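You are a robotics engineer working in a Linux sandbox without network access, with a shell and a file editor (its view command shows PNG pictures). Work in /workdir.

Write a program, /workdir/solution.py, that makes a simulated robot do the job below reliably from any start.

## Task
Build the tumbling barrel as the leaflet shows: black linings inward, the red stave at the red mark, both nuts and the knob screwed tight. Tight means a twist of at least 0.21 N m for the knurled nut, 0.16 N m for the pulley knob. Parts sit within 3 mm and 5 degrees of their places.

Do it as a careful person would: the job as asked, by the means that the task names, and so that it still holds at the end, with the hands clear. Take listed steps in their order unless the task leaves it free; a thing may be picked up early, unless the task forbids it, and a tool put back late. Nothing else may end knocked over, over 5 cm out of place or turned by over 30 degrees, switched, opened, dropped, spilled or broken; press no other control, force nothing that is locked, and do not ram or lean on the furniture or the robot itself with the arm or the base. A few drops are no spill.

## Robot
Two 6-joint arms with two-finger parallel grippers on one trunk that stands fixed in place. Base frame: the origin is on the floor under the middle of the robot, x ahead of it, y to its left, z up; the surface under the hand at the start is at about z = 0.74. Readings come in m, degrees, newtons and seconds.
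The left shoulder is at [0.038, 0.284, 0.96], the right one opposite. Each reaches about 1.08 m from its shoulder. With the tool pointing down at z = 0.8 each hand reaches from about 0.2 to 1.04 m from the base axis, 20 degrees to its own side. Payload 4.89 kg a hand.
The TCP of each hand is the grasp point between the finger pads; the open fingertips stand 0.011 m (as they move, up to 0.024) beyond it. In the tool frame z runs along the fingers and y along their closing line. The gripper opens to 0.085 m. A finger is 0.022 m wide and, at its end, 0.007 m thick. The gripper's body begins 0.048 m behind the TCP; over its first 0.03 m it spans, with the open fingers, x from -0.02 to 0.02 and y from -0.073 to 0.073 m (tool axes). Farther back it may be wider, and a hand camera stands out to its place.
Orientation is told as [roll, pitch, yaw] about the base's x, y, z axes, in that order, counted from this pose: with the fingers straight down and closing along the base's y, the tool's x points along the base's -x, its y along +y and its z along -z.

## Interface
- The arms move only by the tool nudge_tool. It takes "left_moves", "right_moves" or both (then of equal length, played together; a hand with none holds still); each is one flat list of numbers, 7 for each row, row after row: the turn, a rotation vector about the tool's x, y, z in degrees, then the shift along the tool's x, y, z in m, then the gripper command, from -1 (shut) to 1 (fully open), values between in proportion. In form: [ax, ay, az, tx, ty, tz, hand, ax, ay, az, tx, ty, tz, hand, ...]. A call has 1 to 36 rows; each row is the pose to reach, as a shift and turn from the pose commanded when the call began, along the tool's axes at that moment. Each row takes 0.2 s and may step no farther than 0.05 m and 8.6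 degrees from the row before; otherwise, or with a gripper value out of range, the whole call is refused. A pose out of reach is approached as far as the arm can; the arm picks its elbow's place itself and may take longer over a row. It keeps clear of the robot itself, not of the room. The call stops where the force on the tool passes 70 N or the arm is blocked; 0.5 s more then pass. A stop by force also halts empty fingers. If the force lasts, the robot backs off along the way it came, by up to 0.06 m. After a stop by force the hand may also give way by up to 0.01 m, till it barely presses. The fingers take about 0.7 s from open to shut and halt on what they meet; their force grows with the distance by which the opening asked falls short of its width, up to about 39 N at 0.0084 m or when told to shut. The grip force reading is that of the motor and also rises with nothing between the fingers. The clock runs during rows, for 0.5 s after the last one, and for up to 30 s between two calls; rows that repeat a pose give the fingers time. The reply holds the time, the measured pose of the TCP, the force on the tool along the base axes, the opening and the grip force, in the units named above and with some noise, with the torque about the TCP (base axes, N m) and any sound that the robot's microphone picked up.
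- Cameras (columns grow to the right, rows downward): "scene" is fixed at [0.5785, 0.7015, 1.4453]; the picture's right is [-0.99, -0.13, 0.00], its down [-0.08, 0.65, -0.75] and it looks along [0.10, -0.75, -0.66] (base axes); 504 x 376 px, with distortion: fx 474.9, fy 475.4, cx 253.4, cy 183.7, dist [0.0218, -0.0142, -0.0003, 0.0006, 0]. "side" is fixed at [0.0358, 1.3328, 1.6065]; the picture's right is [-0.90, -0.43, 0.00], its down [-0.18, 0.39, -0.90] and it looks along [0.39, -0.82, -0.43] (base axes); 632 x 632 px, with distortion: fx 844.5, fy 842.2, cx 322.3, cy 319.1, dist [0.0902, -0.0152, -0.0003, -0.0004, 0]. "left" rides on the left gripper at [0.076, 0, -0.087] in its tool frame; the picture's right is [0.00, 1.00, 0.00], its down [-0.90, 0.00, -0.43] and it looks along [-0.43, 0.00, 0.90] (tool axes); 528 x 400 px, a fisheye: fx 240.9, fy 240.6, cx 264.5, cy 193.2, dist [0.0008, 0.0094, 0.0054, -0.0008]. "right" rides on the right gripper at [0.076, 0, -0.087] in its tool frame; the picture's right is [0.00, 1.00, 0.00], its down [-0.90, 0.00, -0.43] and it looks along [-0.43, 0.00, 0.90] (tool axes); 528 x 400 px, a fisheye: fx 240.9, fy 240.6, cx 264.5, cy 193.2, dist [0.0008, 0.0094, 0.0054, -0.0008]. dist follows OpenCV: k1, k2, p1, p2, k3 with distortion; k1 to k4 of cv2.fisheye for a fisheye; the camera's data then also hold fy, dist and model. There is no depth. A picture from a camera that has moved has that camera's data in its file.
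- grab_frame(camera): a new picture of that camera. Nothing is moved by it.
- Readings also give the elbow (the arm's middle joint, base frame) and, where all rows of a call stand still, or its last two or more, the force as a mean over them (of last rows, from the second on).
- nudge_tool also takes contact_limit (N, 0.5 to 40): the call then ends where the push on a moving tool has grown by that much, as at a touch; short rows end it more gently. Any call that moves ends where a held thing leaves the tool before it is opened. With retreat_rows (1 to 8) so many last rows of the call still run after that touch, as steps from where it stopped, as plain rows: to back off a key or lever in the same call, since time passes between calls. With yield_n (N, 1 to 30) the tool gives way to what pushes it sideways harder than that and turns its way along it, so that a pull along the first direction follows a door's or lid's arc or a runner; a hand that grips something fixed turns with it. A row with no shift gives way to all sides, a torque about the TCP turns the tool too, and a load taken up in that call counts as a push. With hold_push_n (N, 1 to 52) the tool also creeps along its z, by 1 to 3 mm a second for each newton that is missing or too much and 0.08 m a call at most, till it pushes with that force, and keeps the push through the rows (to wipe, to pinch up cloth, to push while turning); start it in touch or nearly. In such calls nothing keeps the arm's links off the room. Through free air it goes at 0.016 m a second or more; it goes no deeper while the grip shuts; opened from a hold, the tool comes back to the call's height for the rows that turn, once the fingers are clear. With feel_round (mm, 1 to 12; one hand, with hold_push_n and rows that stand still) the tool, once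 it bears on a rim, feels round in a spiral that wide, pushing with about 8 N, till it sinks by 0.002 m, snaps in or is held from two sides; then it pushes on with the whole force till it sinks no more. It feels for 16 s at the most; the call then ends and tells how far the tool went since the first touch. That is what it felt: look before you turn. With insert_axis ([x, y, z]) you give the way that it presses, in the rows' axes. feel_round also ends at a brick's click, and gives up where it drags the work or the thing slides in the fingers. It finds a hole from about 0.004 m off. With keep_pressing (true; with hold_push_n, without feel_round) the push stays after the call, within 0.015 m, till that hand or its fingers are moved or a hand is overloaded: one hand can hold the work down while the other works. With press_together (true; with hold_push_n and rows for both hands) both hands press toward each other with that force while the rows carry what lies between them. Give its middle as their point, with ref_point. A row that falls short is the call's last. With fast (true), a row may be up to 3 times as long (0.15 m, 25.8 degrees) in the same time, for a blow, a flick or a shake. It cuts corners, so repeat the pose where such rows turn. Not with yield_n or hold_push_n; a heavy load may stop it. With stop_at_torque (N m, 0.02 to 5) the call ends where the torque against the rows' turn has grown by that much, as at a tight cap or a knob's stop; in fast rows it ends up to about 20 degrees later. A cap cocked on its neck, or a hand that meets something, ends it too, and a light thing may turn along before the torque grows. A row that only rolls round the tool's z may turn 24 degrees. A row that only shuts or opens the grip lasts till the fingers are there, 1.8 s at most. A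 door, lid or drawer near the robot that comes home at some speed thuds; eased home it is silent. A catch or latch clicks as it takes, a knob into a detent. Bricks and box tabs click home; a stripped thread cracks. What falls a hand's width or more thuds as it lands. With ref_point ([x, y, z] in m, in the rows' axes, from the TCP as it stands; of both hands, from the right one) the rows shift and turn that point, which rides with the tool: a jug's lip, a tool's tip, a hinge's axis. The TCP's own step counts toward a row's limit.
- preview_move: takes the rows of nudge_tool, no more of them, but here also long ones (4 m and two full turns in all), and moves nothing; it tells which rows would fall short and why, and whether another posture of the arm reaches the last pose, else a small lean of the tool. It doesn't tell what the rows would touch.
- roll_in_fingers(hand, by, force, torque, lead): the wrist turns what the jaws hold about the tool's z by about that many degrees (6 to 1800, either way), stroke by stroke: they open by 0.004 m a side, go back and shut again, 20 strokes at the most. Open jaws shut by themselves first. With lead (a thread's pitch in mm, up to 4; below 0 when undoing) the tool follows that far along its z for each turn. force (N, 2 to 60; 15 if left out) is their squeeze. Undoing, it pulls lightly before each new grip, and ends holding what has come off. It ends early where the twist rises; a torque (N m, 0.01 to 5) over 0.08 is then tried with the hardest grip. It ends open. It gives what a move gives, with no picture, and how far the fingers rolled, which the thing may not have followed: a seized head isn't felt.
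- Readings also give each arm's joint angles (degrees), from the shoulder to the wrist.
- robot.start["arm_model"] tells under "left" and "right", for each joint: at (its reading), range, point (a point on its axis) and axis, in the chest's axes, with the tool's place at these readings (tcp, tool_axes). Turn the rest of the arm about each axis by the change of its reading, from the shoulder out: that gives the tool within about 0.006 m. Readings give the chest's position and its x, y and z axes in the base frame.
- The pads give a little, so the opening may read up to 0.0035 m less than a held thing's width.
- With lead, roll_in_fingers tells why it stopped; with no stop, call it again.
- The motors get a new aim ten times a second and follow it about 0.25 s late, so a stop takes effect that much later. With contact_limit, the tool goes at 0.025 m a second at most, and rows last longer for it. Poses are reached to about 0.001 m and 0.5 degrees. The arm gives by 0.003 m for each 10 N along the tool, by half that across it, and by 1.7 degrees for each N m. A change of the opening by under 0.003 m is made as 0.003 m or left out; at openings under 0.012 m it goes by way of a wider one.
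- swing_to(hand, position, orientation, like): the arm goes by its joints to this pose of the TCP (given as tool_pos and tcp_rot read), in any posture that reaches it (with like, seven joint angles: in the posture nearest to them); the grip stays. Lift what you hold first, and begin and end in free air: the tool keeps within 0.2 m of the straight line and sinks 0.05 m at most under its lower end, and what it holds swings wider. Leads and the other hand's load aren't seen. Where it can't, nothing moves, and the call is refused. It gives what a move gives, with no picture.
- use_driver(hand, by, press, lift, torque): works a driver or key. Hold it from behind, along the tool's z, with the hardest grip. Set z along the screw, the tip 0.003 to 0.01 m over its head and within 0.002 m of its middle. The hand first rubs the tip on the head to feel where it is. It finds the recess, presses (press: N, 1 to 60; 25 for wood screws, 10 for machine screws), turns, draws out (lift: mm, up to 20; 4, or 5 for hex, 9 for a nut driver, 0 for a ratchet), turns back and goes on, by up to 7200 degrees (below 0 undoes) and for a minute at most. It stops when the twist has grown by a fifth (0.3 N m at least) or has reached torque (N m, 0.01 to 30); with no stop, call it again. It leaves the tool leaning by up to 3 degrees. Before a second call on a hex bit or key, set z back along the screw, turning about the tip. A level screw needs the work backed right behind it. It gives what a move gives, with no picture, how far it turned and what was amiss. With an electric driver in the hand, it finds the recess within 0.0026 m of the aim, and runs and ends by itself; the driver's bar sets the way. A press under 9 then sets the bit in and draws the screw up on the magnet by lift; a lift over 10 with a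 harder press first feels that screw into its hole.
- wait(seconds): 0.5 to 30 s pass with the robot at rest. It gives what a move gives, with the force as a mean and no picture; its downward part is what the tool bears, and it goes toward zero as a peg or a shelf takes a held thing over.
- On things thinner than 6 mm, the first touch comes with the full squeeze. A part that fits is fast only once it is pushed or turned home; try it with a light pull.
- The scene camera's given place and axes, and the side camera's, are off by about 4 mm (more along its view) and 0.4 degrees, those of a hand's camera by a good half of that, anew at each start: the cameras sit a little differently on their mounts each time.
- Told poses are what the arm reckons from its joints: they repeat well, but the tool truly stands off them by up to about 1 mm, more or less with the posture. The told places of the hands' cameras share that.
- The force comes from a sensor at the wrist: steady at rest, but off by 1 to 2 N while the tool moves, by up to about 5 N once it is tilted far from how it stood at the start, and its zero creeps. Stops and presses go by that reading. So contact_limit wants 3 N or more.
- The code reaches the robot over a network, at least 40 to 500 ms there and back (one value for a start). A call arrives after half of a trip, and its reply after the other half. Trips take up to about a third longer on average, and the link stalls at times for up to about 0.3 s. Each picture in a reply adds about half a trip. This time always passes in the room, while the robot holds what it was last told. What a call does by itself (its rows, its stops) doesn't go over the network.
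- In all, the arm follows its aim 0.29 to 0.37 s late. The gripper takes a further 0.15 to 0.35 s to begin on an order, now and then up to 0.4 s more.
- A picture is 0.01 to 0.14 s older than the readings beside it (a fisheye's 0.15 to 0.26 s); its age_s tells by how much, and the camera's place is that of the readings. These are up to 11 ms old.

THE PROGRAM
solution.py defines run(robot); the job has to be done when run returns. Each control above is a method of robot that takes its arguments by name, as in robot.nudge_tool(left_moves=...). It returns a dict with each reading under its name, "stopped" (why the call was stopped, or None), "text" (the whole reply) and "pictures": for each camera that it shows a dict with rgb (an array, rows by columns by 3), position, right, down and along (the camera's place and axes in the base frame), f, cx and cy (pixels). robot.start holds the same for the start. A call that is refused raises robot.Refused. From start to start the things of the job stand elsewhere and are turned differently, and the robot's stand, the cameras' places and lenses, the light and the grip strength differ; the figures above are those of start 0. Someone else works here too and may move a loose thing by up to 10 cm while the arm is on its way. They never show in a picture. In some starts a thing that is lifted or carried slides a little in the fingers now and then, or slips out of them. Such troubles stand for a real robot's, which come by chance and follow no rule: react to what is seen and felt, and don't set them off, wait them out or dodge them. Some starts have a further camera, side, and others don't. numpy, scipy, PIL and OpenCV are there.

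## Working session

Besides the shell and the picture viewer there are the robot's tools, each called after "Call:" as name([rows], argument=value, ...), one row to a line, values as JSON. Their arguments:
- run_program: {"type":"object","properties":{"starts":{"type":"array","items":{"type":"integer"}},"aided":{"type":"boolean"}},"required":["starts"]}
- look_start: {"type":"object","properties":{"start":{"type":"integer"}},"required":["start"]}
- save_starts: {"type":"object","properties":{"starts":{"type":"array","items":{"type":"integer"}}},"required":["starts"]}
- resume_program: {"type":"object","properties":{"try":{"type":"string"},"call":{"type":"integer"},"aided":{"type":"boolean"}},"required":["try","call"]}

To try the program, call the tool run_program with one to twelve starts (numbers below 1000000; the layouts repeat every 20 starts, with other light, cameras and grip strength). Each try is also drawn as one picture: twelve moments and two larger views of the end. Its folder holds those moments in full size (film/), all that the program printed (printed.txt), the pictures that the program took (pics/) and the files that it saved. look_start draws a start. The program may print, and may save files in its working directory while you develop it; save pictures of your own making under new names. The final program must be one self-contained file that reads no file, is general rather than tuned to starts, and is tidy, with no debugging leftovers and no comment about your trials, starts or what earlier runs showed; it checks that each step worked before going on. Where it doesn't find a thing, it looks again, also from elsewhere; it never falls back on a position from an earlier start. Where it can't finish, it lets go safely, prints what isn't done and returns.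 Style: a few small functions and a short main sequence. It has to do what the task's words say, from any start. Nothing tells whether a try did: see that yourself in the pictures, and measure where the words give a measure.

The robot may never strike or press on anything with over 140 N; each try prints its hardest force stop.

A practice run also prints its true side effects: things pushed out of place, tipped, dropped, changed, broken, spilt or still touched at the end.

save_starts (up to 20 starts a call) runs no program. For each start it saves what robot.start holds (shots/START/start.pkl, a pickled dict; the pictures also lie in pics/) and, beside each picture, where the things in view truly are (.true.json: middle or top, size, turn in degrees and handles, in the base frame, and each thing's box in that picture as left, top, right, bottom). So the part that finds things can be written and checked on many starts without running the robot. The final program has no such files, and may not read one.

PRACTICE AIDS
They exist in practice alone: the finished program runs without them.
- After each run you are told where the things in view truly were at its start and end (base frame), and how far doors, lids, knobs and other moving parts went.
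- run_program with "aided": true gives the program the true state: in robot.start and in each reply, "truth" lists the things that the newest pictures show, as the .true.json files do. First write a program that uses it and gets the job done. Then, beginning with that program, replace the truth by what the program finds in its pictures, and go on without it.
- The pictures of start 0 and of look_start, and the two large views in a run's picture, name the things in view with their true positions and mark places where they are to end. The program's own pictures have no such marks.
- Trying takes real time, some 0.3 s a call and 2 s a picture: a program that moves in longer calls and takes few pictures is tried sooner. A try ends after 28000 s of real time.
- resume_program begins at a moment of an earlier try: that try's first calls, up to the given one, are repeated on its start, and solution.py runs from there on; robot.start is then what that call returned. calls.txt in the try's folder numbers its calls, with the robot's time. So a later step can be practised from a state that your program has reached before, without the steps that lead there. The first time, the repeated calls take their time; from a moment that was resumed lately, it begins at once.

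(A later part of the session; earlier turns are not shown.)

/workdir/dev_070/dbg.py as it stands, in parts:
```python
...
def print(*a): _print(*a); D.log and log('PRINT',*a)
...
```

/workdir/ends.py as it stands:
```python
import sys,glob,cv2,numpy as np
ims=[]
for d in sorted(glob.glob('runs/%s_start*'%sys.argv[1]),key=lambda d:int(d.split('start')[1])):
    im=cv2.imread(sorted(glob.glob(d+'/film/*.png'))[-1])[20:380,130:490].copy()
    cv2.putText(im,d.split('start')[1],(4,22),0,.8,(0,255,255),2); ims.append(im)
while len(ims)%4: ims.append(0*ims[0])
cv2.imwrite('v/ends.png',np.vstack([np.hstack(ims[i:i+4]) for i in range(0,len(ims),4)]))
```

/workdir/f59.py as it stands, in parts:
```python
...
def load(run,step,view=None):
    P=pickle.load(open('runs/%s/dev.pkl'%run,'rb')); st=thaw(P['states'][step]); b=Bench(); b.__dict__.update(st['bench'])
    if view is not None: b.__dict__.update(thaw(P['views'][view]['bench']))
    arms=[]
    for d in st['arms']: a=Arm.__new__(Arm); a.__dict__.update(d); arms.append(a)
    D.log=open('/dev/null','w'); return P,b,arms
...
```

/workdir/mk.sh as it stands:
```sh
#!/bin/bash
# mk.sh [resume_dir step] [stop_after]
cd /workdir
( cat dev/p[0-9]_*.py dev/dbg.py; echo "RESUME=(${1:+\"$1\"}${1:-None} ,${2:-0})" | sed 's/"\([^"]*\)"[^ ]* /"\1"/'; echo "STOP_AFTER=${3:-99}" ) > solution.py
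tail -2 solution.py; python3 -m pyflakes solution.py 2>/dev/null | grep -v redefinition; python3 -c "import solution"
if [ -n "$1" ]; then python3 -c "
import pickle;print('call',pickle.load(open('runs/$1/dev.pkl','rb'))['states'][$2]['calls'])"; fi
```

Call:
run_program(starts=[86,87,88,89,90,91,92,93,94,95,96,97])

```text
start 86: the program ran to its end; ended at 1541 s after 765 calls; force stops 0; side effects: none; picture: runs/070_start86/film.png
truly, at the start (base frame, m): barrel foot middle [0.709, -0.002, 0.824], turned 80.0 degrees; barrel stave middle [0.628, 0.302, 0.806], turned 75.0 degrees; barrel stave middle [0.677, 0.289, 0.806], turned 75.0 degrees; barrel stave middle [0.725, 0.276, 0.806], turned 75.0 degrees; barrel stave middle [0.774, 0.264, 0.806], turned 75.0 degrees; red hatch stave middle [0.608, 0.224, 0.806], turned 75.0 degrees; barrel stave middle [0.657, 0.212, 0.806], turned 75.0 degrees; barrel stave middle [0.705, 0.199, 0.806], turned 75.0 degrees; barrel stave middle [0.753, 0.186, 0.806], turned 75.0 degrees; lifter bar middle [0.679, 0.356, 0.8], turned -105.0 degrees; lifter bar middle [0.756, 0.335, 0.8], turned -105.0 degrees; barrel top plate middle [0.727, -0.248, 0.776], turned -87.0 degrees; nylon spacer middle [0.526, 0.182, 0.744], turned -13.0 degrees; nylon spacer middle [0.543, -0.07, 0.744], turned 156.0 degrees; belt pulley middle [0.796, -0.495, 0.748], turned -101.0 degrees; knurled nut middle [0.577, -0.347, 0.746], turned -91.0 degrees
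truly, at the end (base frame, m): barrel foot middle [0.709, -0.002, 0.824], turned 80.0 degrees; barrel stave middle [0.762, -0.037, 0.812], turned -123.0 degrees; barrel stave middle [0.721, -0.064, 0.812], turned -168.0 degrees; barrel stave middle [0.675, -0.055, 0.812], turned 147.0 degrees; barrel stave middle [0.648, -0.015, 0.812], turned 102.0 degrees; red hatch stave middle [0.771, 0.011, 0.812], turned -78.0 degrees; barrel stave middle [0.657, 0.032, 0.812], turned 57.0 degrees; barrel stave middle [0.697, 0.059, 0.812], turned 12.0 degrees; barrel stave middle [0.743, 0.051, 0.812], turned -34.0 degrees; lifter bar middle [0.704, -0.032, 0.806], turned 79.0 degrees; lifter bar middle [0.715, 0.027, 0.806], turned 79.0 degrees; barrel top plate middle [0.71, -0.002, 0.9], turned -100.0 degrees; nylon spacer middle [0.724, 0.081, 0.886], turned -24.0 degrees; nylon spacer middle [0.693, -0.086, 0.886], turned 170.0 degrees; belt pulley middle [0.71, -0.003, 0.914], turned -9.0 degrees; knurled nut middle [0.694, -0.086, 0.897], turned 25.0 degrees
The barrel is built.

start 87: the program ran to its end; ended at 1607 s after 831 calls; force stops 0; side effects: none; picture: runs/070_start87/film.png
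truly, at the start (base frame, m): barrel foot middle [0.86, -0.002, 0.824], turned -100.0 degrees; barrel stave middle [0.709, 0.33, 0.806], turned 59.0 degrees; barrel stave middle [0.752, 0.305, 0.806], turned 59.0 degrees; barrel stave middle [0.795, 0.279, 0.806], turned 59.0 degrees; barrel stave middle [0.838, 0.253, 0.806], turned 59.0 degrees; red hatch stave middle [0.668, 0.262, 0.806], turned 59.0 degrees; barrel stave middle [0.711, 0.236, 0.806], turned 59.0 degrees; barrel stave middle [0.754, 0.21, 0.806], turned 59.0 degrees; barrel stave middle [0.796, 0.184, 0.806], turned 59.0 degrees; lifter bar middle [0.773, 0.368, 0.8], turned -121.0 degrees; lifter bar middle [0.841, 0.327, 0.8], turned -121.0 degrees; barrel top plate middle [0.85, -0.255, 0.776], turned -90.0 degrees; nylon spacer middle [0.634, -0.217, 0.744], turned 30.0 degrees; nylon spacer middle [0.691, -0.176, 0.744], turned 157.0 degrees; belt pulley middle [0.907, -0.531, 0.748], turned -167.0 degrees; knurled nut middle [0.678, -0.093, 0.746], turned -6.0 degrees
truly, at the end (base frame, m): barrel foot middle [0.723, -0.001, 0.824], turned -100.0 degrees; barrel stave middle [0.669, 0.032, 0.812], turned 58.0 degrees; barrel stave middle [0.709, 0.061, 0.812], turned 13.0 degrees; barrel stave middle [0.755, 0.052, 0.812], turned -32.0 degrees; barrel stave middle [0.784, 0.014, 0.812], turned -77.0 degrees; red hatch stave middle [0.661, -0.015, 0.812], turned 103.0 degrees; barrel stave middle [0.777, -0.034, 0.812], turned -122.0 degrees; barrel stave middle [0.738, -0.063, 0.812], turned -167.0 degrees; barrel stave middle [0.69, -0.055, 0.812], turned 148.0 degrees; lifter bar middle [0.728, 0.029, 0.806], turned 80.0 degrees; lifter bar middle [0.718, -0.031, 0.806], turned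 81.0 degrees; barrel top plate middle [0.722, -0.001, 0.9], turned -100.0 degrees; nylon spacer middle [0.736, 0.083, 0.886], turned 31.0 degrees; nylon spacer middle [0.708, -0.085, 0.886], turned 118.0 degrees; belt pulley middle [0.722, -0.001, 0.914], turned -104.0 degrees; knurled nut middle [0.709, -0.085, 0.897], turned 63.0 degrees
Trouble with the nut: the fingers missed the nut.
The barrel is built.

start 88: the program ran to its end; ended at 1440 s after 759 calls; force stops 0; side effects: none; picture: runs/070_start88/film.png
truly, at the start (base frame, m): barrel foot middle [0.779, -0.106, 0.824], turned -86.0 degrees; barrel stave middle [0.743, 0.187, 0.806], turned 71.0 degrees; barrel stave middle [0.79, 0.17, 0.806], turned 71.0 degrees; barrel stave middle [0.838, 0.154, 0.806], turned 71.0 degrees; barrel stave middle [0.885, 0.138, 0.806], turned 71.0 degrees; red hatch stave middle [0.717, 0.111, 0.806], turned 71.0 degrees; barrel stave middle [0.764, 0.095, 0.806], turned 71.0 degrees; barrel stave middle [0.812, 0.078, 0.806], turned 71.0 degrees; barrel stave middle [0.859, 0.062, 0.806], turned 71.0 degrees; lifter bar middle [0.797, 0.237, 0.8], turned -109.0 degrees; lifter bar middle [0.873, 0.211, 0.8], turned -109.0 degrees; barrel top plate middle [0.822, -0.334, 0.776], turned -92.0 degrees; nylon spacer middle [0.613, 0.073, 0.744], turned -21.0 degrees; nylon spacer middle [0.556, -0.188, 0.744], turned 106.0 degrees; belt pulley middle [0.679, -0.528, 0.748], turned -140.0 degrees; knurled nut middle [0.607, -0.366, 0.746], turned 126.0 degrees
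truly, at the end (base frame, m): barrel foot middle [0.675, -0.067, 0.824], turned -86.0 degrees; barrel stave middle [0.732, -0.038, 0.812], turned -63.0 degrees; barrel stave middle [0.695, -0.007, 0.812], turned -18.0 degrees; barrel stave middle [0.647, -0.01, 0.812], turned 27.0 degrees; barrel stave middle [0.615, -0.047, 0.812], turned 72.0 degrees; red hatch stave middle [0.619, -0.096, 0.812], turned 117.0 degrees; barrel stave middle [0.656, -0.127, 0.812], turned 162.0 degrees; barrel stave middle [0.705, -0.122, 0.812], turned -153.0 degrees; barrel stave middle [0.736, -0.085, 0.812], turned -108.0 degrees; lifter bar middle [0.673, -0.037, 0.806], turned 95.0 degrees; lifter bar middle [0.678, -0.096, 0.806], turned 95.0 degrees; barrel top plate middle [0.676, -0.067, 0.9], turned -86.0 degrees; nylon spacer middle [0.681, -0.152, 0.886], turned -59.0 degrees; nylon spacer middle [0.668, 0.018, 0.886], turned 112.0 degrees; belt pulley middle [0.676, -0.067, 0.914], turned -90.0 degrees; knurled nut middle [0.669, 0.018, 0.897], turned -155.0 degrees
Trouble with the spacer: the fingers missed the spacer.
The barrel is built.

start 89: the program ran to its end; ended at 1657 s after 921 calls; force stops 0; side effects: none; picture: runs/070_start89/film.png
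truly, at the start (base frame, m): barrel foot middle [0.715, -0.054, 0.824], turned -79.0 degrees; barrel stave middle [0.566, 0.2, 0.806], turned 101.0 degrees; barrel stave middle [0.615, 0.21, 0.806], turned 101.0 degrees; barrel stave middle [0.664, 0.219, 0.806], turned 101.0 degrees; barrel stave middle [0.713, 0.229, 0.806], turned 101.0 degrees; red hatch stave middle [0.581, 0.121, 0.806], turned 101.0 degrees; barrel stave middle [0.63, 0.131, 0.806], turned 101.0 degrees; barrel stave middle [0.679, 0.141, 0.806], turned 101.0 degrees; barrel stave middle [0.728, 0.15, 0.806], turned 101.0 degrees; lifter bar middle [0.588, 0.27, 0.8], turned -79.0 degrees; lifter bar middle [0.666, 0.286, 0.8], turned -79.0 degrees; barrel top plate middle [0.728, -0.308, 0.776], turned -171.0 degrees; nylon spacer middle [0.554, -0.309, 0.744], turned -122.0 degrees; nylon spacer middle [0.493, -0.443, 0.744], turned -144.0 degrees; belt pulley middle [0.836, -0.536, 0.748], turned 161.0 degrees; knurled nut middle [0.55, -0.367, 0.746], turned -73.0 degrees
truly, at the end (base frame, m): barrel foot middle [0.697, -0.042, 0.824], turned -80.0 degrees; barrel stave middle [0.636, -0.027, 0.812], turned 78.0 degrees; barrel stave middle [0.711, 0.02, 0.812], turned -12.0 degrees; barrel stave middle [0.75, -0.008, 0.812], turned -57.0 degrees; barrel stave middle [0.665, 0.012, 0.812], turned 32.0 degrees; red hatch stave middle [0.644, -0.075, 0.812], turned 123.0 degrees; barrel stave middle [0.732, -0.094, 0.812], turned -147.0 degrees; barrel stave middle [0.685, -0.104, 0.812], turned 168.0 degrees; barrel stave middle [0.759, -0.055, 0.812], turned -102.0 degrees; lifter bar middle [0.692, -0.012, 0.806], turned -79.0 degrees; lifter bar middle [0.703, -0.071, 0.806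], turned -79.0 degrees; barrel top plate middle [0.697, -0.041, 0.9], turned -80.0 degrees; nylon spacer middle [0.712, -0.125, 0.886], turned -168.0 degrees; nylon spacer middle [0.682, 0.042, 0.886], turned -137.0 degrees; belt pulley middle [0.697, -0.041, 0.914], turned -174.0 degrees; knurled nut middle [0.713, -0.125, 0.897], turned 26.0 degrees
Trouble with a stave: the stave has slid too far in the fingers.
The barrel is built.

start 90: the program ran to its end; ended at 1506 s after 847 calls; force stops 0; side effects: none; picture: runs/070_start90/film.png
truly, at the start (base frame, m): barrel foot middle [0.724, -0.016, 0.824], turned -84.0 degrees; barrel stave middle [0.619, 0.251, 0.806], turned 91.0 degrees; barrel stave middle [0.669, 0.252, 0.806], turned 91.0 degrees; barrel stave middle [0.719, 0.253, 0.806], turned 91.0 degrees; barrel stave middle [0.769, 0.254, 0.806], turned 91.0 degrees; red hatch stave middle [0.621, 0.171, 0.806], turned 91.0 degrees; barrel stave middle [0.671, 0.172, 0.806], turned 91.0 degrees; barrel stave middle [0.721, 0.173, 0.806], turned 91.0 degrees; barrel stave middle [0.771, 0.174, 0.806], turned 91.0 degrees; lifter bar middle [0.652, 0.316, 0.8], turned -89.0 degrees; lifter bar middle [0.732, 0.318, 0.8], turned -89.0 degrees; barrel top plate middle [0.748, -0.256, 0.776], turned -92.0 degrees; nylon spacer middle [0.54, -0.03, 0.744], turned 36.0 degrees; nylon spacer middle [0.486, 0.048, 0.744], turned -16.0 degrees; belt pulley middle [0.867, -0.428, 0.748], turned 147.0 degrees; knurled nut middle [0.605, -0.273, 0.746], turned 54.0 degrees
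truly, at the end (base frame, m): barrel foot middle [0.725, -0.016, 0.824], turned -84.0 degrees; barrel stave middle [0.665, 0.001, 0.812], turned 73.0 degrees; barrel stave middle [0.742, 0.044, 0.812], turned -17.0 degrees; barrel stave middle [0.78, 0.014, 0.812], turned -61.0 degrees; barrel stave middle [0.695, 0.039, 0.812], turned 28.0 degrees; red hatch stave middle [0.67, -0.046, 0.812], turned 118.0 degrees; barrel stave middle [0.756, -0.071, 0.812], turned -152.0 degrees; barrel stave middle [0.708, -0.077, 0.812], turned 163.0 degrees; barrel stave middle [0.786, -0.034, 0.812], turned -107.0 degrees; lifter bar middle [0.722, 0.014, 0.806], turned 96.0 degrees; lifter bar middle [0.728, -0.046, 0.806], turned 96.0 degrees; barrel top plate middle [0.725, -0.017, 0.9], turned -85.0 degrees; nylon spacer middle [0.716, 0.069, 0.886], turned 23.0 degrees; nylon spacer middle [0.733, -0.101, 0.886], turned -58.0 degrees; belt pulley middle [0.725, -0.017, 0.914], turned -179.0 degrees; knurled nut middle [0.717, 0.068, 0.897], turned 130.0 degrees
Trouble with the nut: the nut has slipped out of the fingers.
Trouble with the nut: the nut is no longer where it was.
Trouble with the nut: the nut is no longer where it was.
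The barrel is built.

start 91: the program ran to its end; ended at 1372 s after 684 calls; force stops 0; side effects: none; picture: runs/070_start91/film.png
truly, at the start (base frame, m): barrel foot middle [0.616, 0.016, 0.824], turned -88.0 degrees; barrel stave middle [0.533, 0.294, 0.806], turned 82.0 degrees; barrel stave middle [0.583, 0.287, 0.806], turned 82.0 degrees; barrel stave middle [0.632, 0.28, 0.806], turned 82.0 degrees; barrel stave middle [0.682, 0.273, 0.806], turned 82.0 degrees; red hatch stave middle [0.522, 0.214, 0.806], turned 82.0 degrees; barrel stave middle [0.572, 0.207, 0.806], turned 82.0 degrees; barrel stave middle [0.621, 0.2, 0.806], turned 82.0 degrees; barrel stave middle [0.671, 0.193, 0.806], turned 82.0 degrees; lifter bar middle [0.577, 0.353, 0.8], turned -98.0 degrees; lifter bar middle [0.656, 0.342, 0.8], turned -98.0 degrees; barrel top plate middle [0.677, -0.25, 0.776], turned 77.0 degrees; nylon spacer middle [0.47, 0.092, 0.744], turned 33.0 degrees; nylon spacer middle [0.481, -0.18, 0.744], turned -82.0 degrees; belt pulley middle [0.501, -0.433, 0.748], turned -118.0 degrees; knurled nut middle [0.464, -0.251, 0.746], turned -58.0 degrees
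truly, at the end (base frame, m): barrel foot middle [0.616, 0.016, 0.824], turned -89.0 degrees; barrel stave middle [0.557, 0.039, 0.812], turned 69.0 degrees; barrel stave middle [0.591, 0.074, 0.812], turned 24.0 degrees; barrel stave middle [0.673, 0.042, 0.812], turned -66.0 degrees; barrel stave middle [0.638, 0.075, 0.812], turned -21.0 degrees; red hatch stave middle [0.559, -0.01, 0.812], turned 114.0 degrees; barrel stave middle [0.675, -0.005, 0.812], turned -111.0 degrees; barrel stave middle [0.594, -0.043, 0.812], turned 159.0 degrees; barrel stave middle [0.643, -0.041, 0.812], turned -156.0 degrees; lifter bar middle [0.615, 0.047, 0.806], turned 91.0 degrees; lifter bar middle [0.617, -0.013, 0.806], turned 91.0 degrees; barrel top plate middle [0.616, 0.016, 0.9], turned 91.0 degrees; nylon spacer middle [0.617, -0.069, 0.886], turned 108.0 degrees; nylon spacer middle [0.613, 0.102, 0.886], turned -71.0 degrees; belt pulley middle [0.616, 0.017, 0.914], turned -90.0 degrees; knurled nut middle [0.618, -0.068, 0.897], turned 46.0 degrees
The barrel is built.

start 92: the program ran to its end; ended at 1578 s after 802 calls; force stops 0; side effects: none; picture: runs/070_start92/film.png
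truly, at the start (base frame, m): barrel foot middle [0.767, -0.054, 0.824], turned -86.0 degrees; barrel stave middle [0.718, 0.223, 0.806], turned 110.0 degrees; barrel stave middle [0.765, 0.24, 0.806], turned 110.0 degrees; barrel stave middle [0.812, 0.257, 0.806], turned 110.0 degrees; barrel stave middle [0.859, 0.274, 0.806], turned 110.0 degrees; red hatch stave middle [0.745, 0.148, 0.806], turned 110.0 degrees; barrel stave middle [0.792, 0.165, 0.806], turned 110.0 degrees; barrel stave middle [0.839, 0.182, 0.806], turned 110.0 degrees; barrel stave middle [0.886, 0.199, 0.806], turned 110.0 degrees; lifter bar middle [0.729, 0.296, 0.8], turned -70.0 degrees; lifter bar middle [0.804, 0.323, 0.8], turned -70.0 degrees; barrel top plate middle [0.802, -0.376, 0.776], turned 83.0 degrees; nylon spacer middle [0.711, -0.201, 0.744], turned -63.0 degrees; nylon spacer middle [0.624, 0.029, 0.744], turned -147.0 degrees; belt pulley middle [0.636, -0.57, 0.748], turned -139.0 degrees; knurled nut middle [0.764, -0.218, 0.746], turned 177.0 degrees
truly, at the end (base frame, m): barrel foot middle [0.709, -0.026, 0.824], turned -86.0 degrees; barrel stave middle [0.769, -0.046, 0.812], turned -109.0 degrees; barrel stave middle [0.765, 0.002, 0.812], turned -64.0 degrees; barrel stave middle [0.681, 0.031, 0.812], turned 25.0 degrees; barrel stave middle [0.649, -0.006, 0.812], turned 71.0 degrees; red hatch stave middle [0.652, -0.054, 0.812], turned 116.0 degrees; barrel stave middle [0.689, -0.086, 0.812], turned 161.0 degrees; barrel stave middle [0.736, -0.083, 0.812], turned -154.0 degrees; barrel stave middle [0.73, 0.033, 0.812], turned -19.0 degrees; lifter bar middle [0.706, 0.004, 0.806], turned -87.0 degrees; lifter bar middle [0.71, -0.056, 0.806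], turned -86.0 degrees; barrel top plate middle [0.709, -0.026, 0.9], turned 93.0 degrees; nylon spacer middle [0.702, 0.059, 0.886], turned -176.0 degrees; nylon spacer middle [0.713, -0.111, 0.886], turned -147.0 degrees; belt pulley middle [0.708, -0.026, 0.914], turned -91.0 degrees; knurled nut middle [0.714, -0.111, 0.897], turned -99.0 degrees
Trouble with a lifter bar: the stave holder is no longer where it was.
Trouble with a lifter bar: the stave holder is no longer where it was.
The barrel is built.

start 93: the program ran to its end; ended at 1436 s after 770 calls; force stops 0; side effects: none; picture: runs/070_start93/film.png
truly, at the start (base frame, m): barrel foot middle [0.607, -0.064, 0.824], turned -77.0 degrees; barrel stave middle [0.499, 0.209, 0.806], turned 113.0 degrees; barrel stave middle [0.545, 0.229, 0.806], turned 113.0 degrees; barrel stave middle [0.591, 0.249, 0.806], turned 113.0 degrees; barrel stave middle [0.637, 0.269, 0.806], turned 113.0 degrees; red hatch stave middle [0.531, 0.136, 0.806], turned 113.0 degrees; barrel stave middle [0.577, 0.156, 0.806], turned 113.0 degrees; barrel stave middle [0.623, 0.175, 0.806], turned 113.0 degrees; barrel stave middle [0.669, 0.195, 0.806], turned 113.0 degrees; lifter bar middle [0.506, 0.283, 0.8], turned -67.0 degrees; lifter bar middle [0.579, 0.315, 0.8], turned -67.0 degrees; barrel top plate middle [0.653, -0.308, 0.776], turned -92.0 degrees; nylon spacer middle [0.435, -0.08, 0.744], turned -30.0 degrees; nylon spacer middle [0.452, -0.283, 0.744], turned -93.0 degrees; belt pulley middle [0.634, -0.502, 0.748], turned 151.0 degrees; knurled nut middle [0.499, -0.279, 0.746], turned 117.0 degrees
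truly, at the end (base frame, m): barrel foot middle [0.607, -0.064, 0.824], turned -78.0 degrees; barrel stave middle [0.659, -0.028, 0.812], turned -55.0 degrees; barrel stave middle [0.617, -0.002, 0.812], turned -10.0 degrees; barrel stave middle [0.57, -0.013, 0.812], turned 35.0 degrees; barrel stave middle [0.545, -0.054, 0.812], turned 80.0 degrees; red hatch stave middle [0.556, -0.1, 0.812], turned 125.0 degrees; barrel stave middle [0.598, -0.126, 0.812], turned 170.0 degrees; barrel stave middle [0.644, -0.115, 0.812], turned -145.0 degrees; barrel stave middle [0.669, -0.074, 0.812], turned -100.0 degrees; lifter bar middle [0.601, -0.035, 0.806], turned -77.0 degrees; lifter bar middle [0.614, -0.094, 0.806], turned -77.0 degrees; barrel top plate middle [0.607, -0.064, 0.9], turned -78.0 degrees; nylon spacer middle [0.625, -0.147, 0.886], turned -86.0 degrees; nylon spacer middle [0.589, 0.019, 0.886], turned -74.0 degrees; belt pulley middle [0.607, -0.064, 0.914], turned -167.0 degrees; knurled nut middle [0.626, -0.147, 0.897], turned -158.0 degrees
Trouble with the pulley: the fingers missed the pulley.
The barrel is built.

start 94: the program ran to its end; ended at 1686 s after 912 calls; force stops 0; side effects: none; picture: runs/070_start94/film.png
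truly, at the start (base frame, m): barrel foot middle [0.796, -0.078, 0.824], turned -93.0 degrees; barrel stave middle [0.753, 0.233, 0.806], turned 91.0 degrees; barrel stave middle [0.803, 0.234, 0.806], turned 91.0 degrees; barrel stave middle [0.852, 0.235, 0.806], turned 91.0 degrees; barrel stave middle [0.902, 0.237, 0.806], turned 91.0 degrees; red hatch stave middle [0.755, 0.153, 0.806], turned 91.0 degrees; barrel stave middle [0.805, 0.154, 0.806], turned 91.0 degrees; barrel stave middle [0.855, 0.155, 0.806], turned 91.0 degrees; barrel stave middle [0.904, 0.157, 0.806], turned 91.0 degrees; lifter bar middle [0.786, 0.299, 0.8], turned -89.0 degrees; lifter bar middle [0.866, 0.301, 0.8], turned -89.0 degrees; barrel top plate middle [0.835, -0.317, 0.776], turned -7.0 degrees; nylon spacer middle [0.687, -0.225, 0.744], turned 72.0 degrees; nylon spacer middle [0.598, -0.068, 0.744], turned -76.0 degrees; belt pulley middle [0.616, -0.536, 0.748], turned 4.0 degrees; knurled nut middle [0.643, -0.31, 0.746], turned 146.0 degrees
truly, at the end (base frame, m): barrel foot middle [0.712, -0.019, 0.824], turned -93.0 degrees; barrel stave middle [0.769, -0.047, 0.812], turned -116.0 degrees; barrel stave middle [0.74, 0.038, 0.812], turned -26.0 degrees; barrel stave middle [0.692, 0.041, 0.812], turned 19.0 degrees; barrel stave middle [0.656, 0.009, 0.812], turned 64.0 degrees; red hatch stave middle [0.653, -0.039, 0.812], turned 109.0 degrees; barrel stave middle [0.685, -0.076, 0.812], turned 154.0 degrees; barrel stave middle [0.733, -0.078, 0.812], turned -161.0 degrees; barrel stave middle [0.772, 0.002, 0.812], turned -71.0 degrees; lifter bar middle [0.714, 0.011, 0.806], turned -93.0 degrees; lifter bar middle [0.711, -0.049, 0.806], turned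 -93.0 degrees; barrel top plate middle [0.712, -0.019, 0.9], turned -94.0 degrees; nylon spacer middle [0.706, -0.104, 0.886], turned 66.0 degrees; nylon spacer middle [0.717, 0.066, 0.886], turned -82.0 degrees; belt pulley middle [0.712, -0.019, 0.914], turned 82.0 degrees; knurled nut middle [0.717, 0.066, 0.897], turned -125.0 degrees
Trouble with the spacer: the fingers missed the spacer.
Trouble with the pulley: the pulley has slipped out of the fingers.
The barrel is built.

start 95: the program ran to its end; ended at 1871 s after 836 calls; force stops 0; side effects: none; picture: runs/070_start95/film.png
truly, at the start (base frame, m): barrel foot middle [0.753, -0.017, 0.824], turned 179.0 degrees; barrel stave middle [0.614, 0.236, 0.806], turned 114.0 degrees; barrel stave middle [0.659, 0.256, 0.806], turned 114.0 degrees; barrel stave middle [0.705, 0.276, 0.806], turned 114.0 degrees; barrel stave middle [0.751, 0.297, 0.806], turned 114.0 degrees; red hatch stave middle [0.646, 0.163, 0.806], turned 114.0 degrees; barrel stave middle [0.692, 0.183, 0.806], turned 114.0 degrees; barrel stave middle [0.738, 0.203, 0.806], turned 114.0 degrees; barrel stave middle [0.783, 0.224, 0.806], turned 114.0 degrees; lifter bar middle [0.619, 0.31, 0.8], turned -66.0 degrees; lifter bar middle [0.692, 0.342, 0.8], turned -66.0 degrees; barrel top plate middle [0.729, -0.251, 0.776], turned -94.0 degrees; nylon spacer middle [0.587, 0.024, 0.744], turned -1.0 degrees; nylon spacer middle [0.83, -0.394, 0.744], turned 147.0 degrees; belt pulley middle [0.678, -0.471, 0.748], turned 56.0 degrees; knurled nut middle [0.555, -0.24, 0.746], turned -82.0 degrees
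truly, at the end (base frame, m): barrel foot middle [0.72, -0.007, 0.824], turned 179.0 degrees; barrel stave middle [0.744, -0.065, 0.812], turned -158.0 degrees; barrel stave middle [0.778, -0.031, 0.812], turned -113.0 degrees; barrel stave middle [0.778, 0.017, 0.812], turned -68.0 degrees; barrel stave middle [0.745, 0.051, 0.812], turned -24.0 degrees; red hatch stave middle [0.697, 0.052, 0.812], turned 22.0 degrees; barrel stave middle [0.662, 0.018, 0.812], turned 67.0 degrees; barrel stave middle [0.662, -0.03, 0.812], turned 112.0 degrees; barrel stave middle [0.696, -0.065, 0.812], turned 157.0 degrees; lifter bar middle [0.75, -0.007, 0.806], turned 0.0 degrees; lifter bar middle [0.69, -0.007, 0.806], turned 0.0 degrees; barrel top plate middle [0.721, -0.007, 0.9], turned -1.0 degrees; nylon spacer middle [0.805, -0.007, 0.886], turned -7.0 degrees; nylon spacer middle [0.635, -0.005, 0.886], turned 170.0 degrees; belt pulley middle [0.721, -0.007, 0.914], turned 86.0 degrees; knurled nut middle [0.805, -0.008, 0.897], turned -6.0 degrees
Trouble with the pulley: the pulley is no longer where it was.
The barrel is built.

start 96: the program ran to its end; ended at 1298 s after 706 calls; force stops 0; side effects: none; picture: runs/070_start96/film.png
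truly, at the start (base frame, m): barrel foot middle [0.721, -0.016, 0.824], turned -89.0 degrees; barrel stave middle [0.647, 0.306, 0.806], turned 66.0 degrees; barrel stave middle [0.693, 0.286, 0.806], turned 66.0 degrees; barrel stave middle [0.739, 0.266, 0.806], turned 66.0 degrees; barrel stave middle [0.785, 0.245, 0.806], turned 66.0 degrees; red hatch stave middle [0.615, 0.233, 0.806], turned 66.0 degrees; barrel stave middle [0.661, 0.213, 0.806], turned 66.0 degrees; barrel stave middle [0.707, 0.192, 0.806], turned 66.0 degrees; barrel stave middle [0.752, 0.172, 0.806], turned 66.0 degrees; lifter bar middle [0.706, 0.351, 0.8], turned -114.0 degrees; lifter bar middle [0.779, 0.319, 0.8], turned -114.0 degrees; barrel top plate middle [0.826, -0.296, 0.776], turned -89.0 degrees; nylon spacer middle [0.574, -0.134, 0.744], turned -27.0 degrees; nylon spacer middle [0.897, -0.099, 0.744], turned -160.0 degrees; belt pulley middle [0.575, -0.368, 0.748], turned 74.0 degrees; knurled nut middle [0.664, -0.152, 0.746], turned -179.0 degrees
truly, at the end (base frame, m): barrel foot middle [0.721, -0.016, 0.824], turned -89.0 degrees; barrel stave middle [0.663, 0.007, 0.812], turned 69.0 degrees; barrel stave middle [0.696, 0.042, 0.812], turned 24.0 degrees; barrel stave middle [0.743, 0.044, 0.812], turned -21.0 degrees; barrel stave middle [0.778, 0.011, 0.812], turned -66.0 degrees; red hatch stave middle [0.664, -0.042, 0.812], turned 114.0 degrees; barrel stave middle [0.78, -0.037, 0.812], turned -111.0 degrees; barrel stave middle [0.747, -0.073, 0.812], turned -156.0 degrees; barrel stave middle [0.7, -0.074, 0.812], turned 159.0 degrees; lifter bar middle [0.72, 0.015, 0.806], turned 92.0 degrees; lifter bar middle [0.722, -0.045, 0.806], turned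 91.0 degrees; barrel top plate middle [0.721, -0.015, 0.9], turned -89.0 degrees; nylon spacer middle [0.719, 0.07, 0.886], turned -27.0 degrees; nylon spacer middle [0.722, -0.101, 0.886], turned -178.0 degrees; belt pulley middle [0.722, -0.015, 0.914], turned 91.0 degrees; knurled nut middle [0.723, -0.101, 0.897], turned -83.0 degrees
The barrel is built.

start 97: the program ran to its end; ended at 1617 s after 801 calls; force stops 0; side effects: none; picture: runs/070_start97/film.png
truly, at the start (base frame, m): barrel foot middle [0.729, 0.007, 0.824], turned -90.0 degrees; barrel stave middle [0.653, 0.31, 0.806], turned 84.0 degrees; barrel stave middle [0.703, 0.305, 0.806], turned 84.0 degrees; barrel stave middle [0.752, 0.299, 0.806], turned 84.0 degrees; barrel stave middle [0.802, 0.294, 0.806], turned 84.0 degrees; red hatch stave middle [0.645, 0.23, 0.806], turned 84.0 degrees; barrel stave middle [0.694, 0.225, 0.806], turned 84.0 degrees; barrel stave middle [0.744, 0.22, 0.806], turned 84.0 degrees; barrel stave middle [0.794, 0.215, 0.806], turned 84.0 degrees; lifter bar middle [0.694, 0.371, 0.8], turned -96.0 degrees; lifter bar middle [0.774, 0.363, 0.8], turned -96.0 degrees; barrel top plate middle [0.716, -0.249, 0.776], turned -71.0 degrees; nylon spacer middle [0.588, 0.003, 0.744], turned 95.0 degrees; nylon spacer middle [0.659, -0.454, 0.744], turned -157.0 degrees; belt pulley middle [0.589, -0.485, 0.748], turned -164.0 degrees; knurled nut middle [0.548, -0.197, 0.746], turned 51.0 degrees
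truly, at the end (base frame, m): barrel foot middle [0.729, 0.007, 0.824], turned -90.0 degrees; barrel stave middle [0.671, 0.032, 0.812], turned 68.0 degrees; barrel stave middle [0.705, 0.066, 0.812], turned 22.0 degrees; barrel stave middle [0.788, 0.032, 0.812], turned -68.0 degrees; barrel stave middle [0.754, 0.065, 0.812], turned -23.0 degrees; red hatch stave middle [0.671, -0.017, 0.812], turned 113.0 degrees; barrel stave middle [0.788, -0.016, 0.812], turned -113.0 degrees; barrel stave middle [0.705, -0.051, 0.812], turned 157.0 degrees; barrel stave middle [0.754, -0.051, 0.812], turned -158.0 degrees; lifter bar middle [0.73, 0.038, 0.806], turned 90.0 degrees; lifter bar middle [0.73, -0.022, 0.806], turned 90.0 degrees; barrel top plate middle [0.729, 0.008, 0.9], turned -91.0 degrees; nylon spacer middle [0.728, -0.078, 0.886], turned 13.0 degrees; nylon spacer middle [0.729, 0.093, 0.886], turned 156.0 degrees; belt pulley middle [0.729, 0.008, 0.914], turned 1.0 degrees; knurled nut middle [0.729, -0.078, 0.897], turned 138.0 degrees
Trouble with the spacer: the spacer has slipped out of the fingers.
Trouble with the spacer: the spacer has slipped out of the fingers.
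The barrel is built.
```

```bash
cd /workdir && python3 ends.py 070; ls runs/070_start86; tail -30 runs/070_start86/calls.txt | cut -c1-220
```

```text
calls.txt
film
film.png
pics
printed.txt
solution.py
736 1469.2 s nudge_tool
737 1470.4 s wait
738 1472.7 s nudge_tool
739 1474.2 s nudge_tool
740 1478.7 s nudge_tool
741 1483.2 s nudge_tool
742 1487.8 s nudge_tool
743 1492.3 s nudge_tool
744 1496.8 s nudge_tool
745 1498.1 s nudge_tool
746 1501.4 s nudge_tool
747 1502.7 s wait
748 1504.9 s nudge_tool
749 1509.4 s nudge_tool
750 1512.7 s nudge_tool
751 1513.8 s nudge_tool
752 1515.4 s nudge_tool
753 1516.7 s nudge_tool
754 1520.6 s nudge_tool
755 1521.8 s wait
756 1522.0 s grab_frame
757 1523.4 s nudge_tool
758 1524.7 s wait
759 1527.0 s nudge_tool
760 1529.2 s nudge_tool
761 1530.4 s nudge_tool
762 1531.5 s nudge_tool
763 1533.0 s nudge_tool
764 1534.4 s nudge_tool
765 1540.9 s nudge_tool
```

View /workdir/v/ends.png

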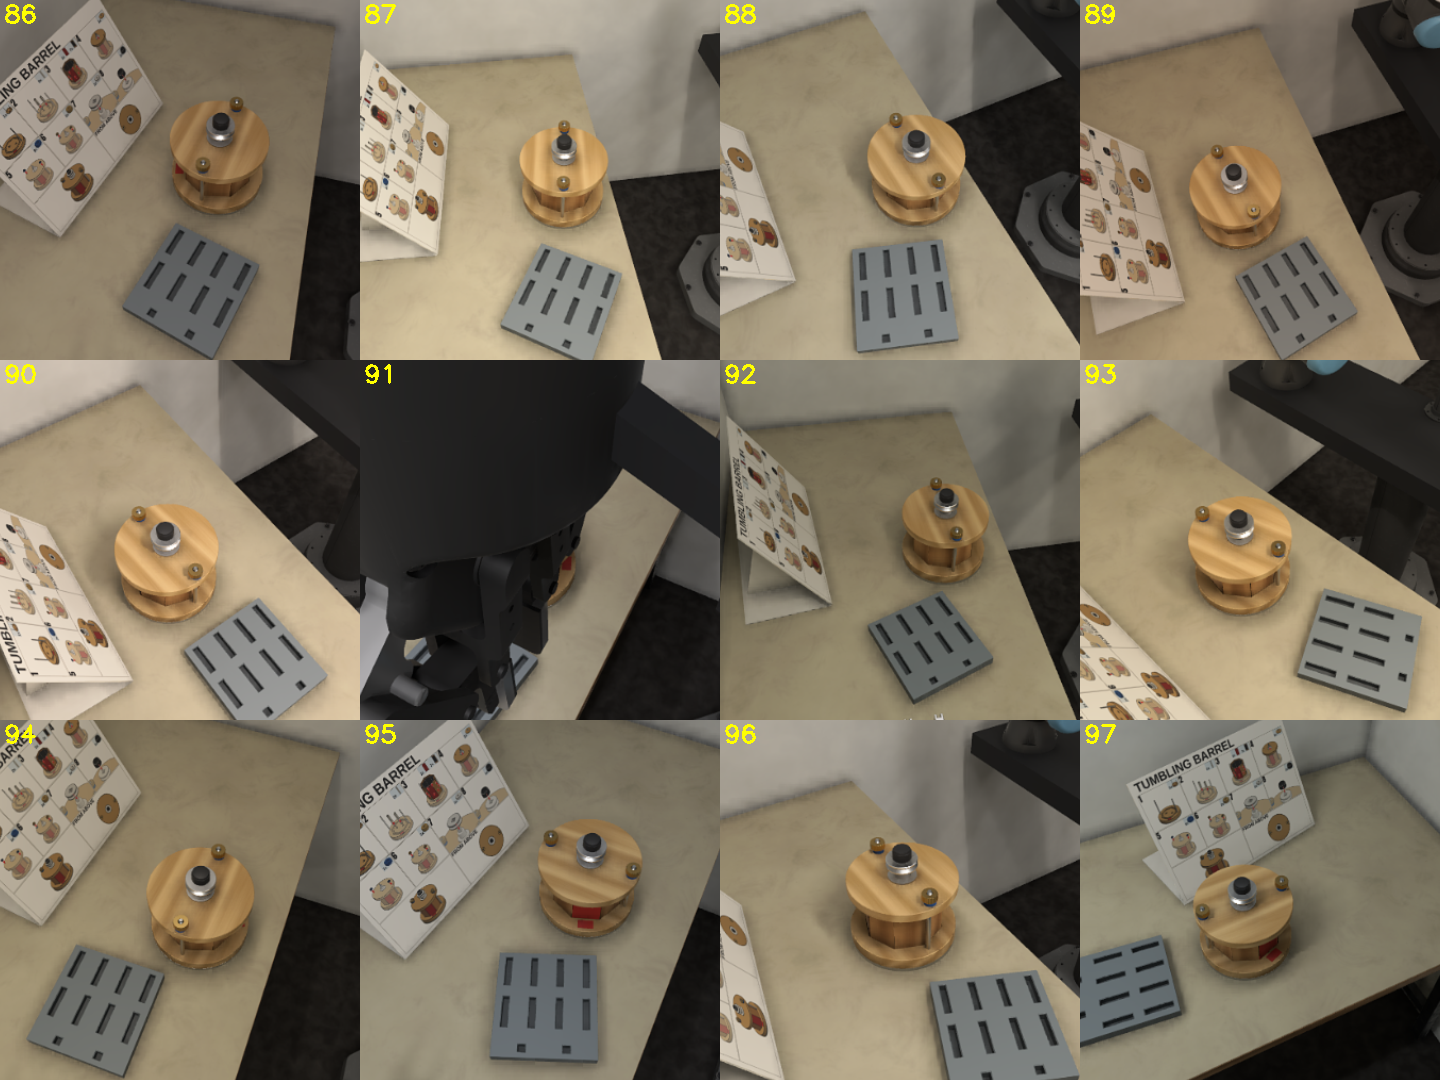

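```bash
cd /workdir && python3 - <<'E'
import glob,cv2,numpy as np
tiles=[]
for s in (89,91,94):
    f=sorted(glob.glob(f'runs/070_start{s}/pics/*right*.png'))[-1]; print(f)
    im=cv2.imread(f); im=cv2.resize(im,None,fx=1.15,fy=1.15,interpolation=cv2.INTER_CUBIC)
    cv2.putText(im,str(s),(5,25),0,0.9,(0,255,255),2); tiles.append(im)
cv2.imwrite('v/last3.png',np.hstack(tiles))
E
ls runs/070_start91/film
```

```text
runs/070_start89/pics/973_right.png
runs/070_start91/pics/733_right.png
runs/070_start94/pics/961_right.png
00_0s.png
01_46s.png
02_95s.png
03_144s.png
04_206s.png
05_319s.png
06_449s.png
07_691s.png
08_814s.png
09_954s.png
10_1181s.png
11_1372s.png
```

View /workdir/v/last3.png

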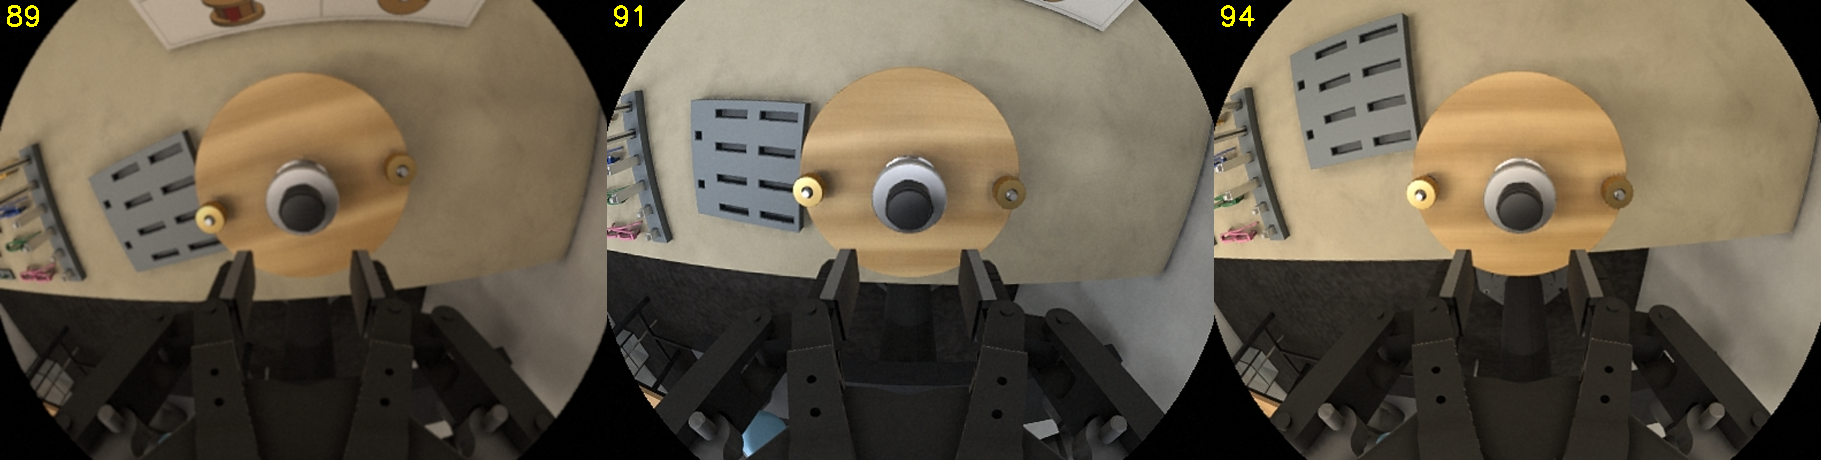

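View /workdir/runs/070_start91/film.png

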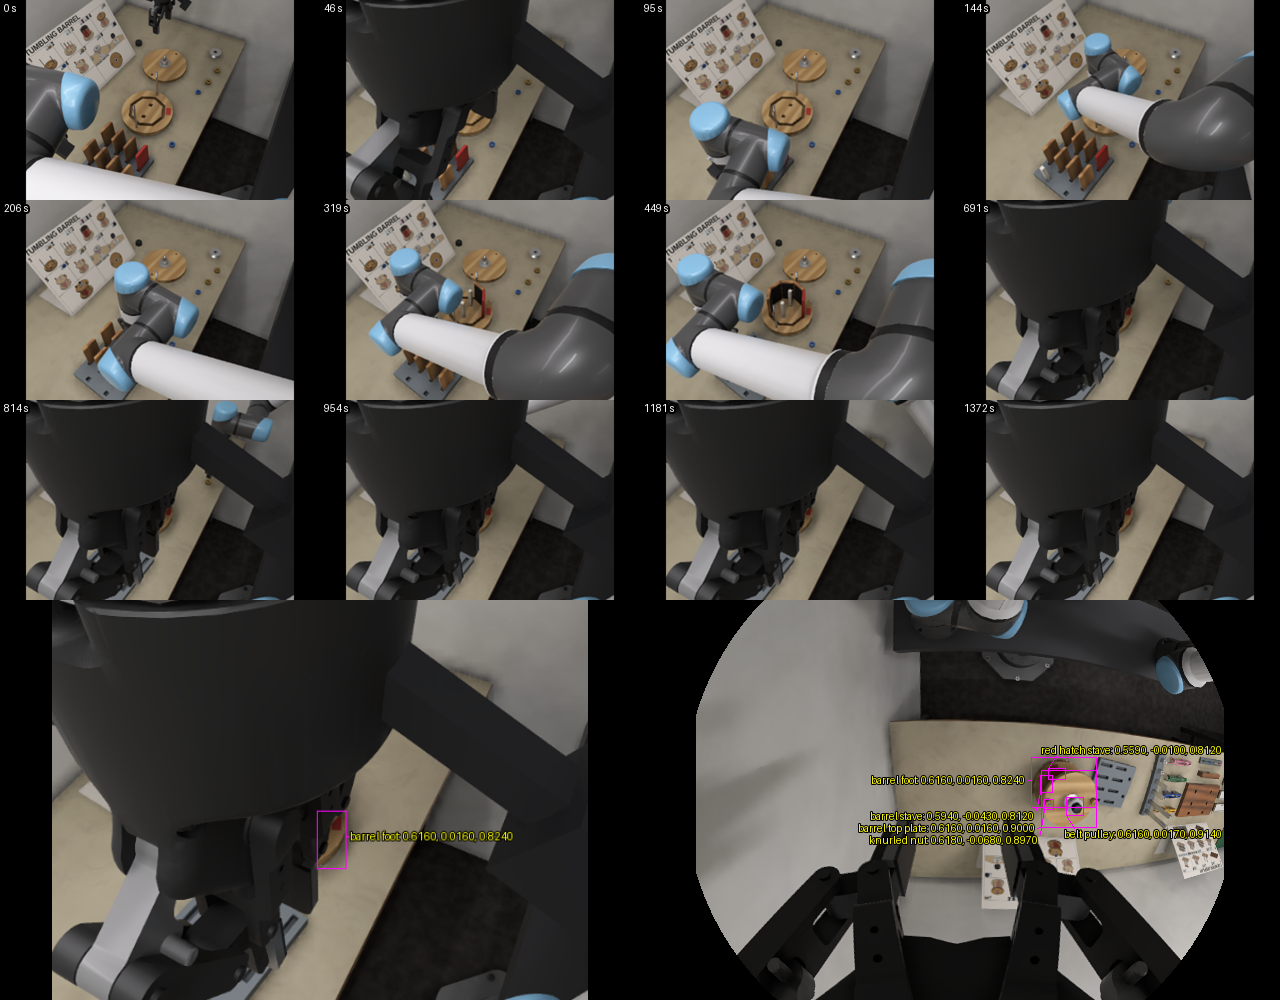

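```bash
cd /workdir && ./mk.sh && python3 - <<'E'
import glob,json,numpy as np
P=[]
for f in glob.glob('runs/*/pics/000_scene.json')+glob.glob('shots/*/pics/*scene.json'):
    d=json.load(open(f)); P.append(d['position'])
P=np.unique(np.round(P,2),axis=0); d=np.linalg.norm(P-[.35,.45,1.55],axis=1); print(len(P),P[np.argsort(d)[:5]],np.sort(d)[:5])
E
```

```text
RESUME=(None ,0)
STOP_AFTER=99
98 [[0.29 0.52 1.63]
 [0.23 0.38 1.62]
 [0.55 0.52 1.63]
 [0.56 0.43 1.64]
 [0.19 0.6  1.45]] [0.12206556 0.15556349 0.22649503 0.2293469  0.24103942]
```

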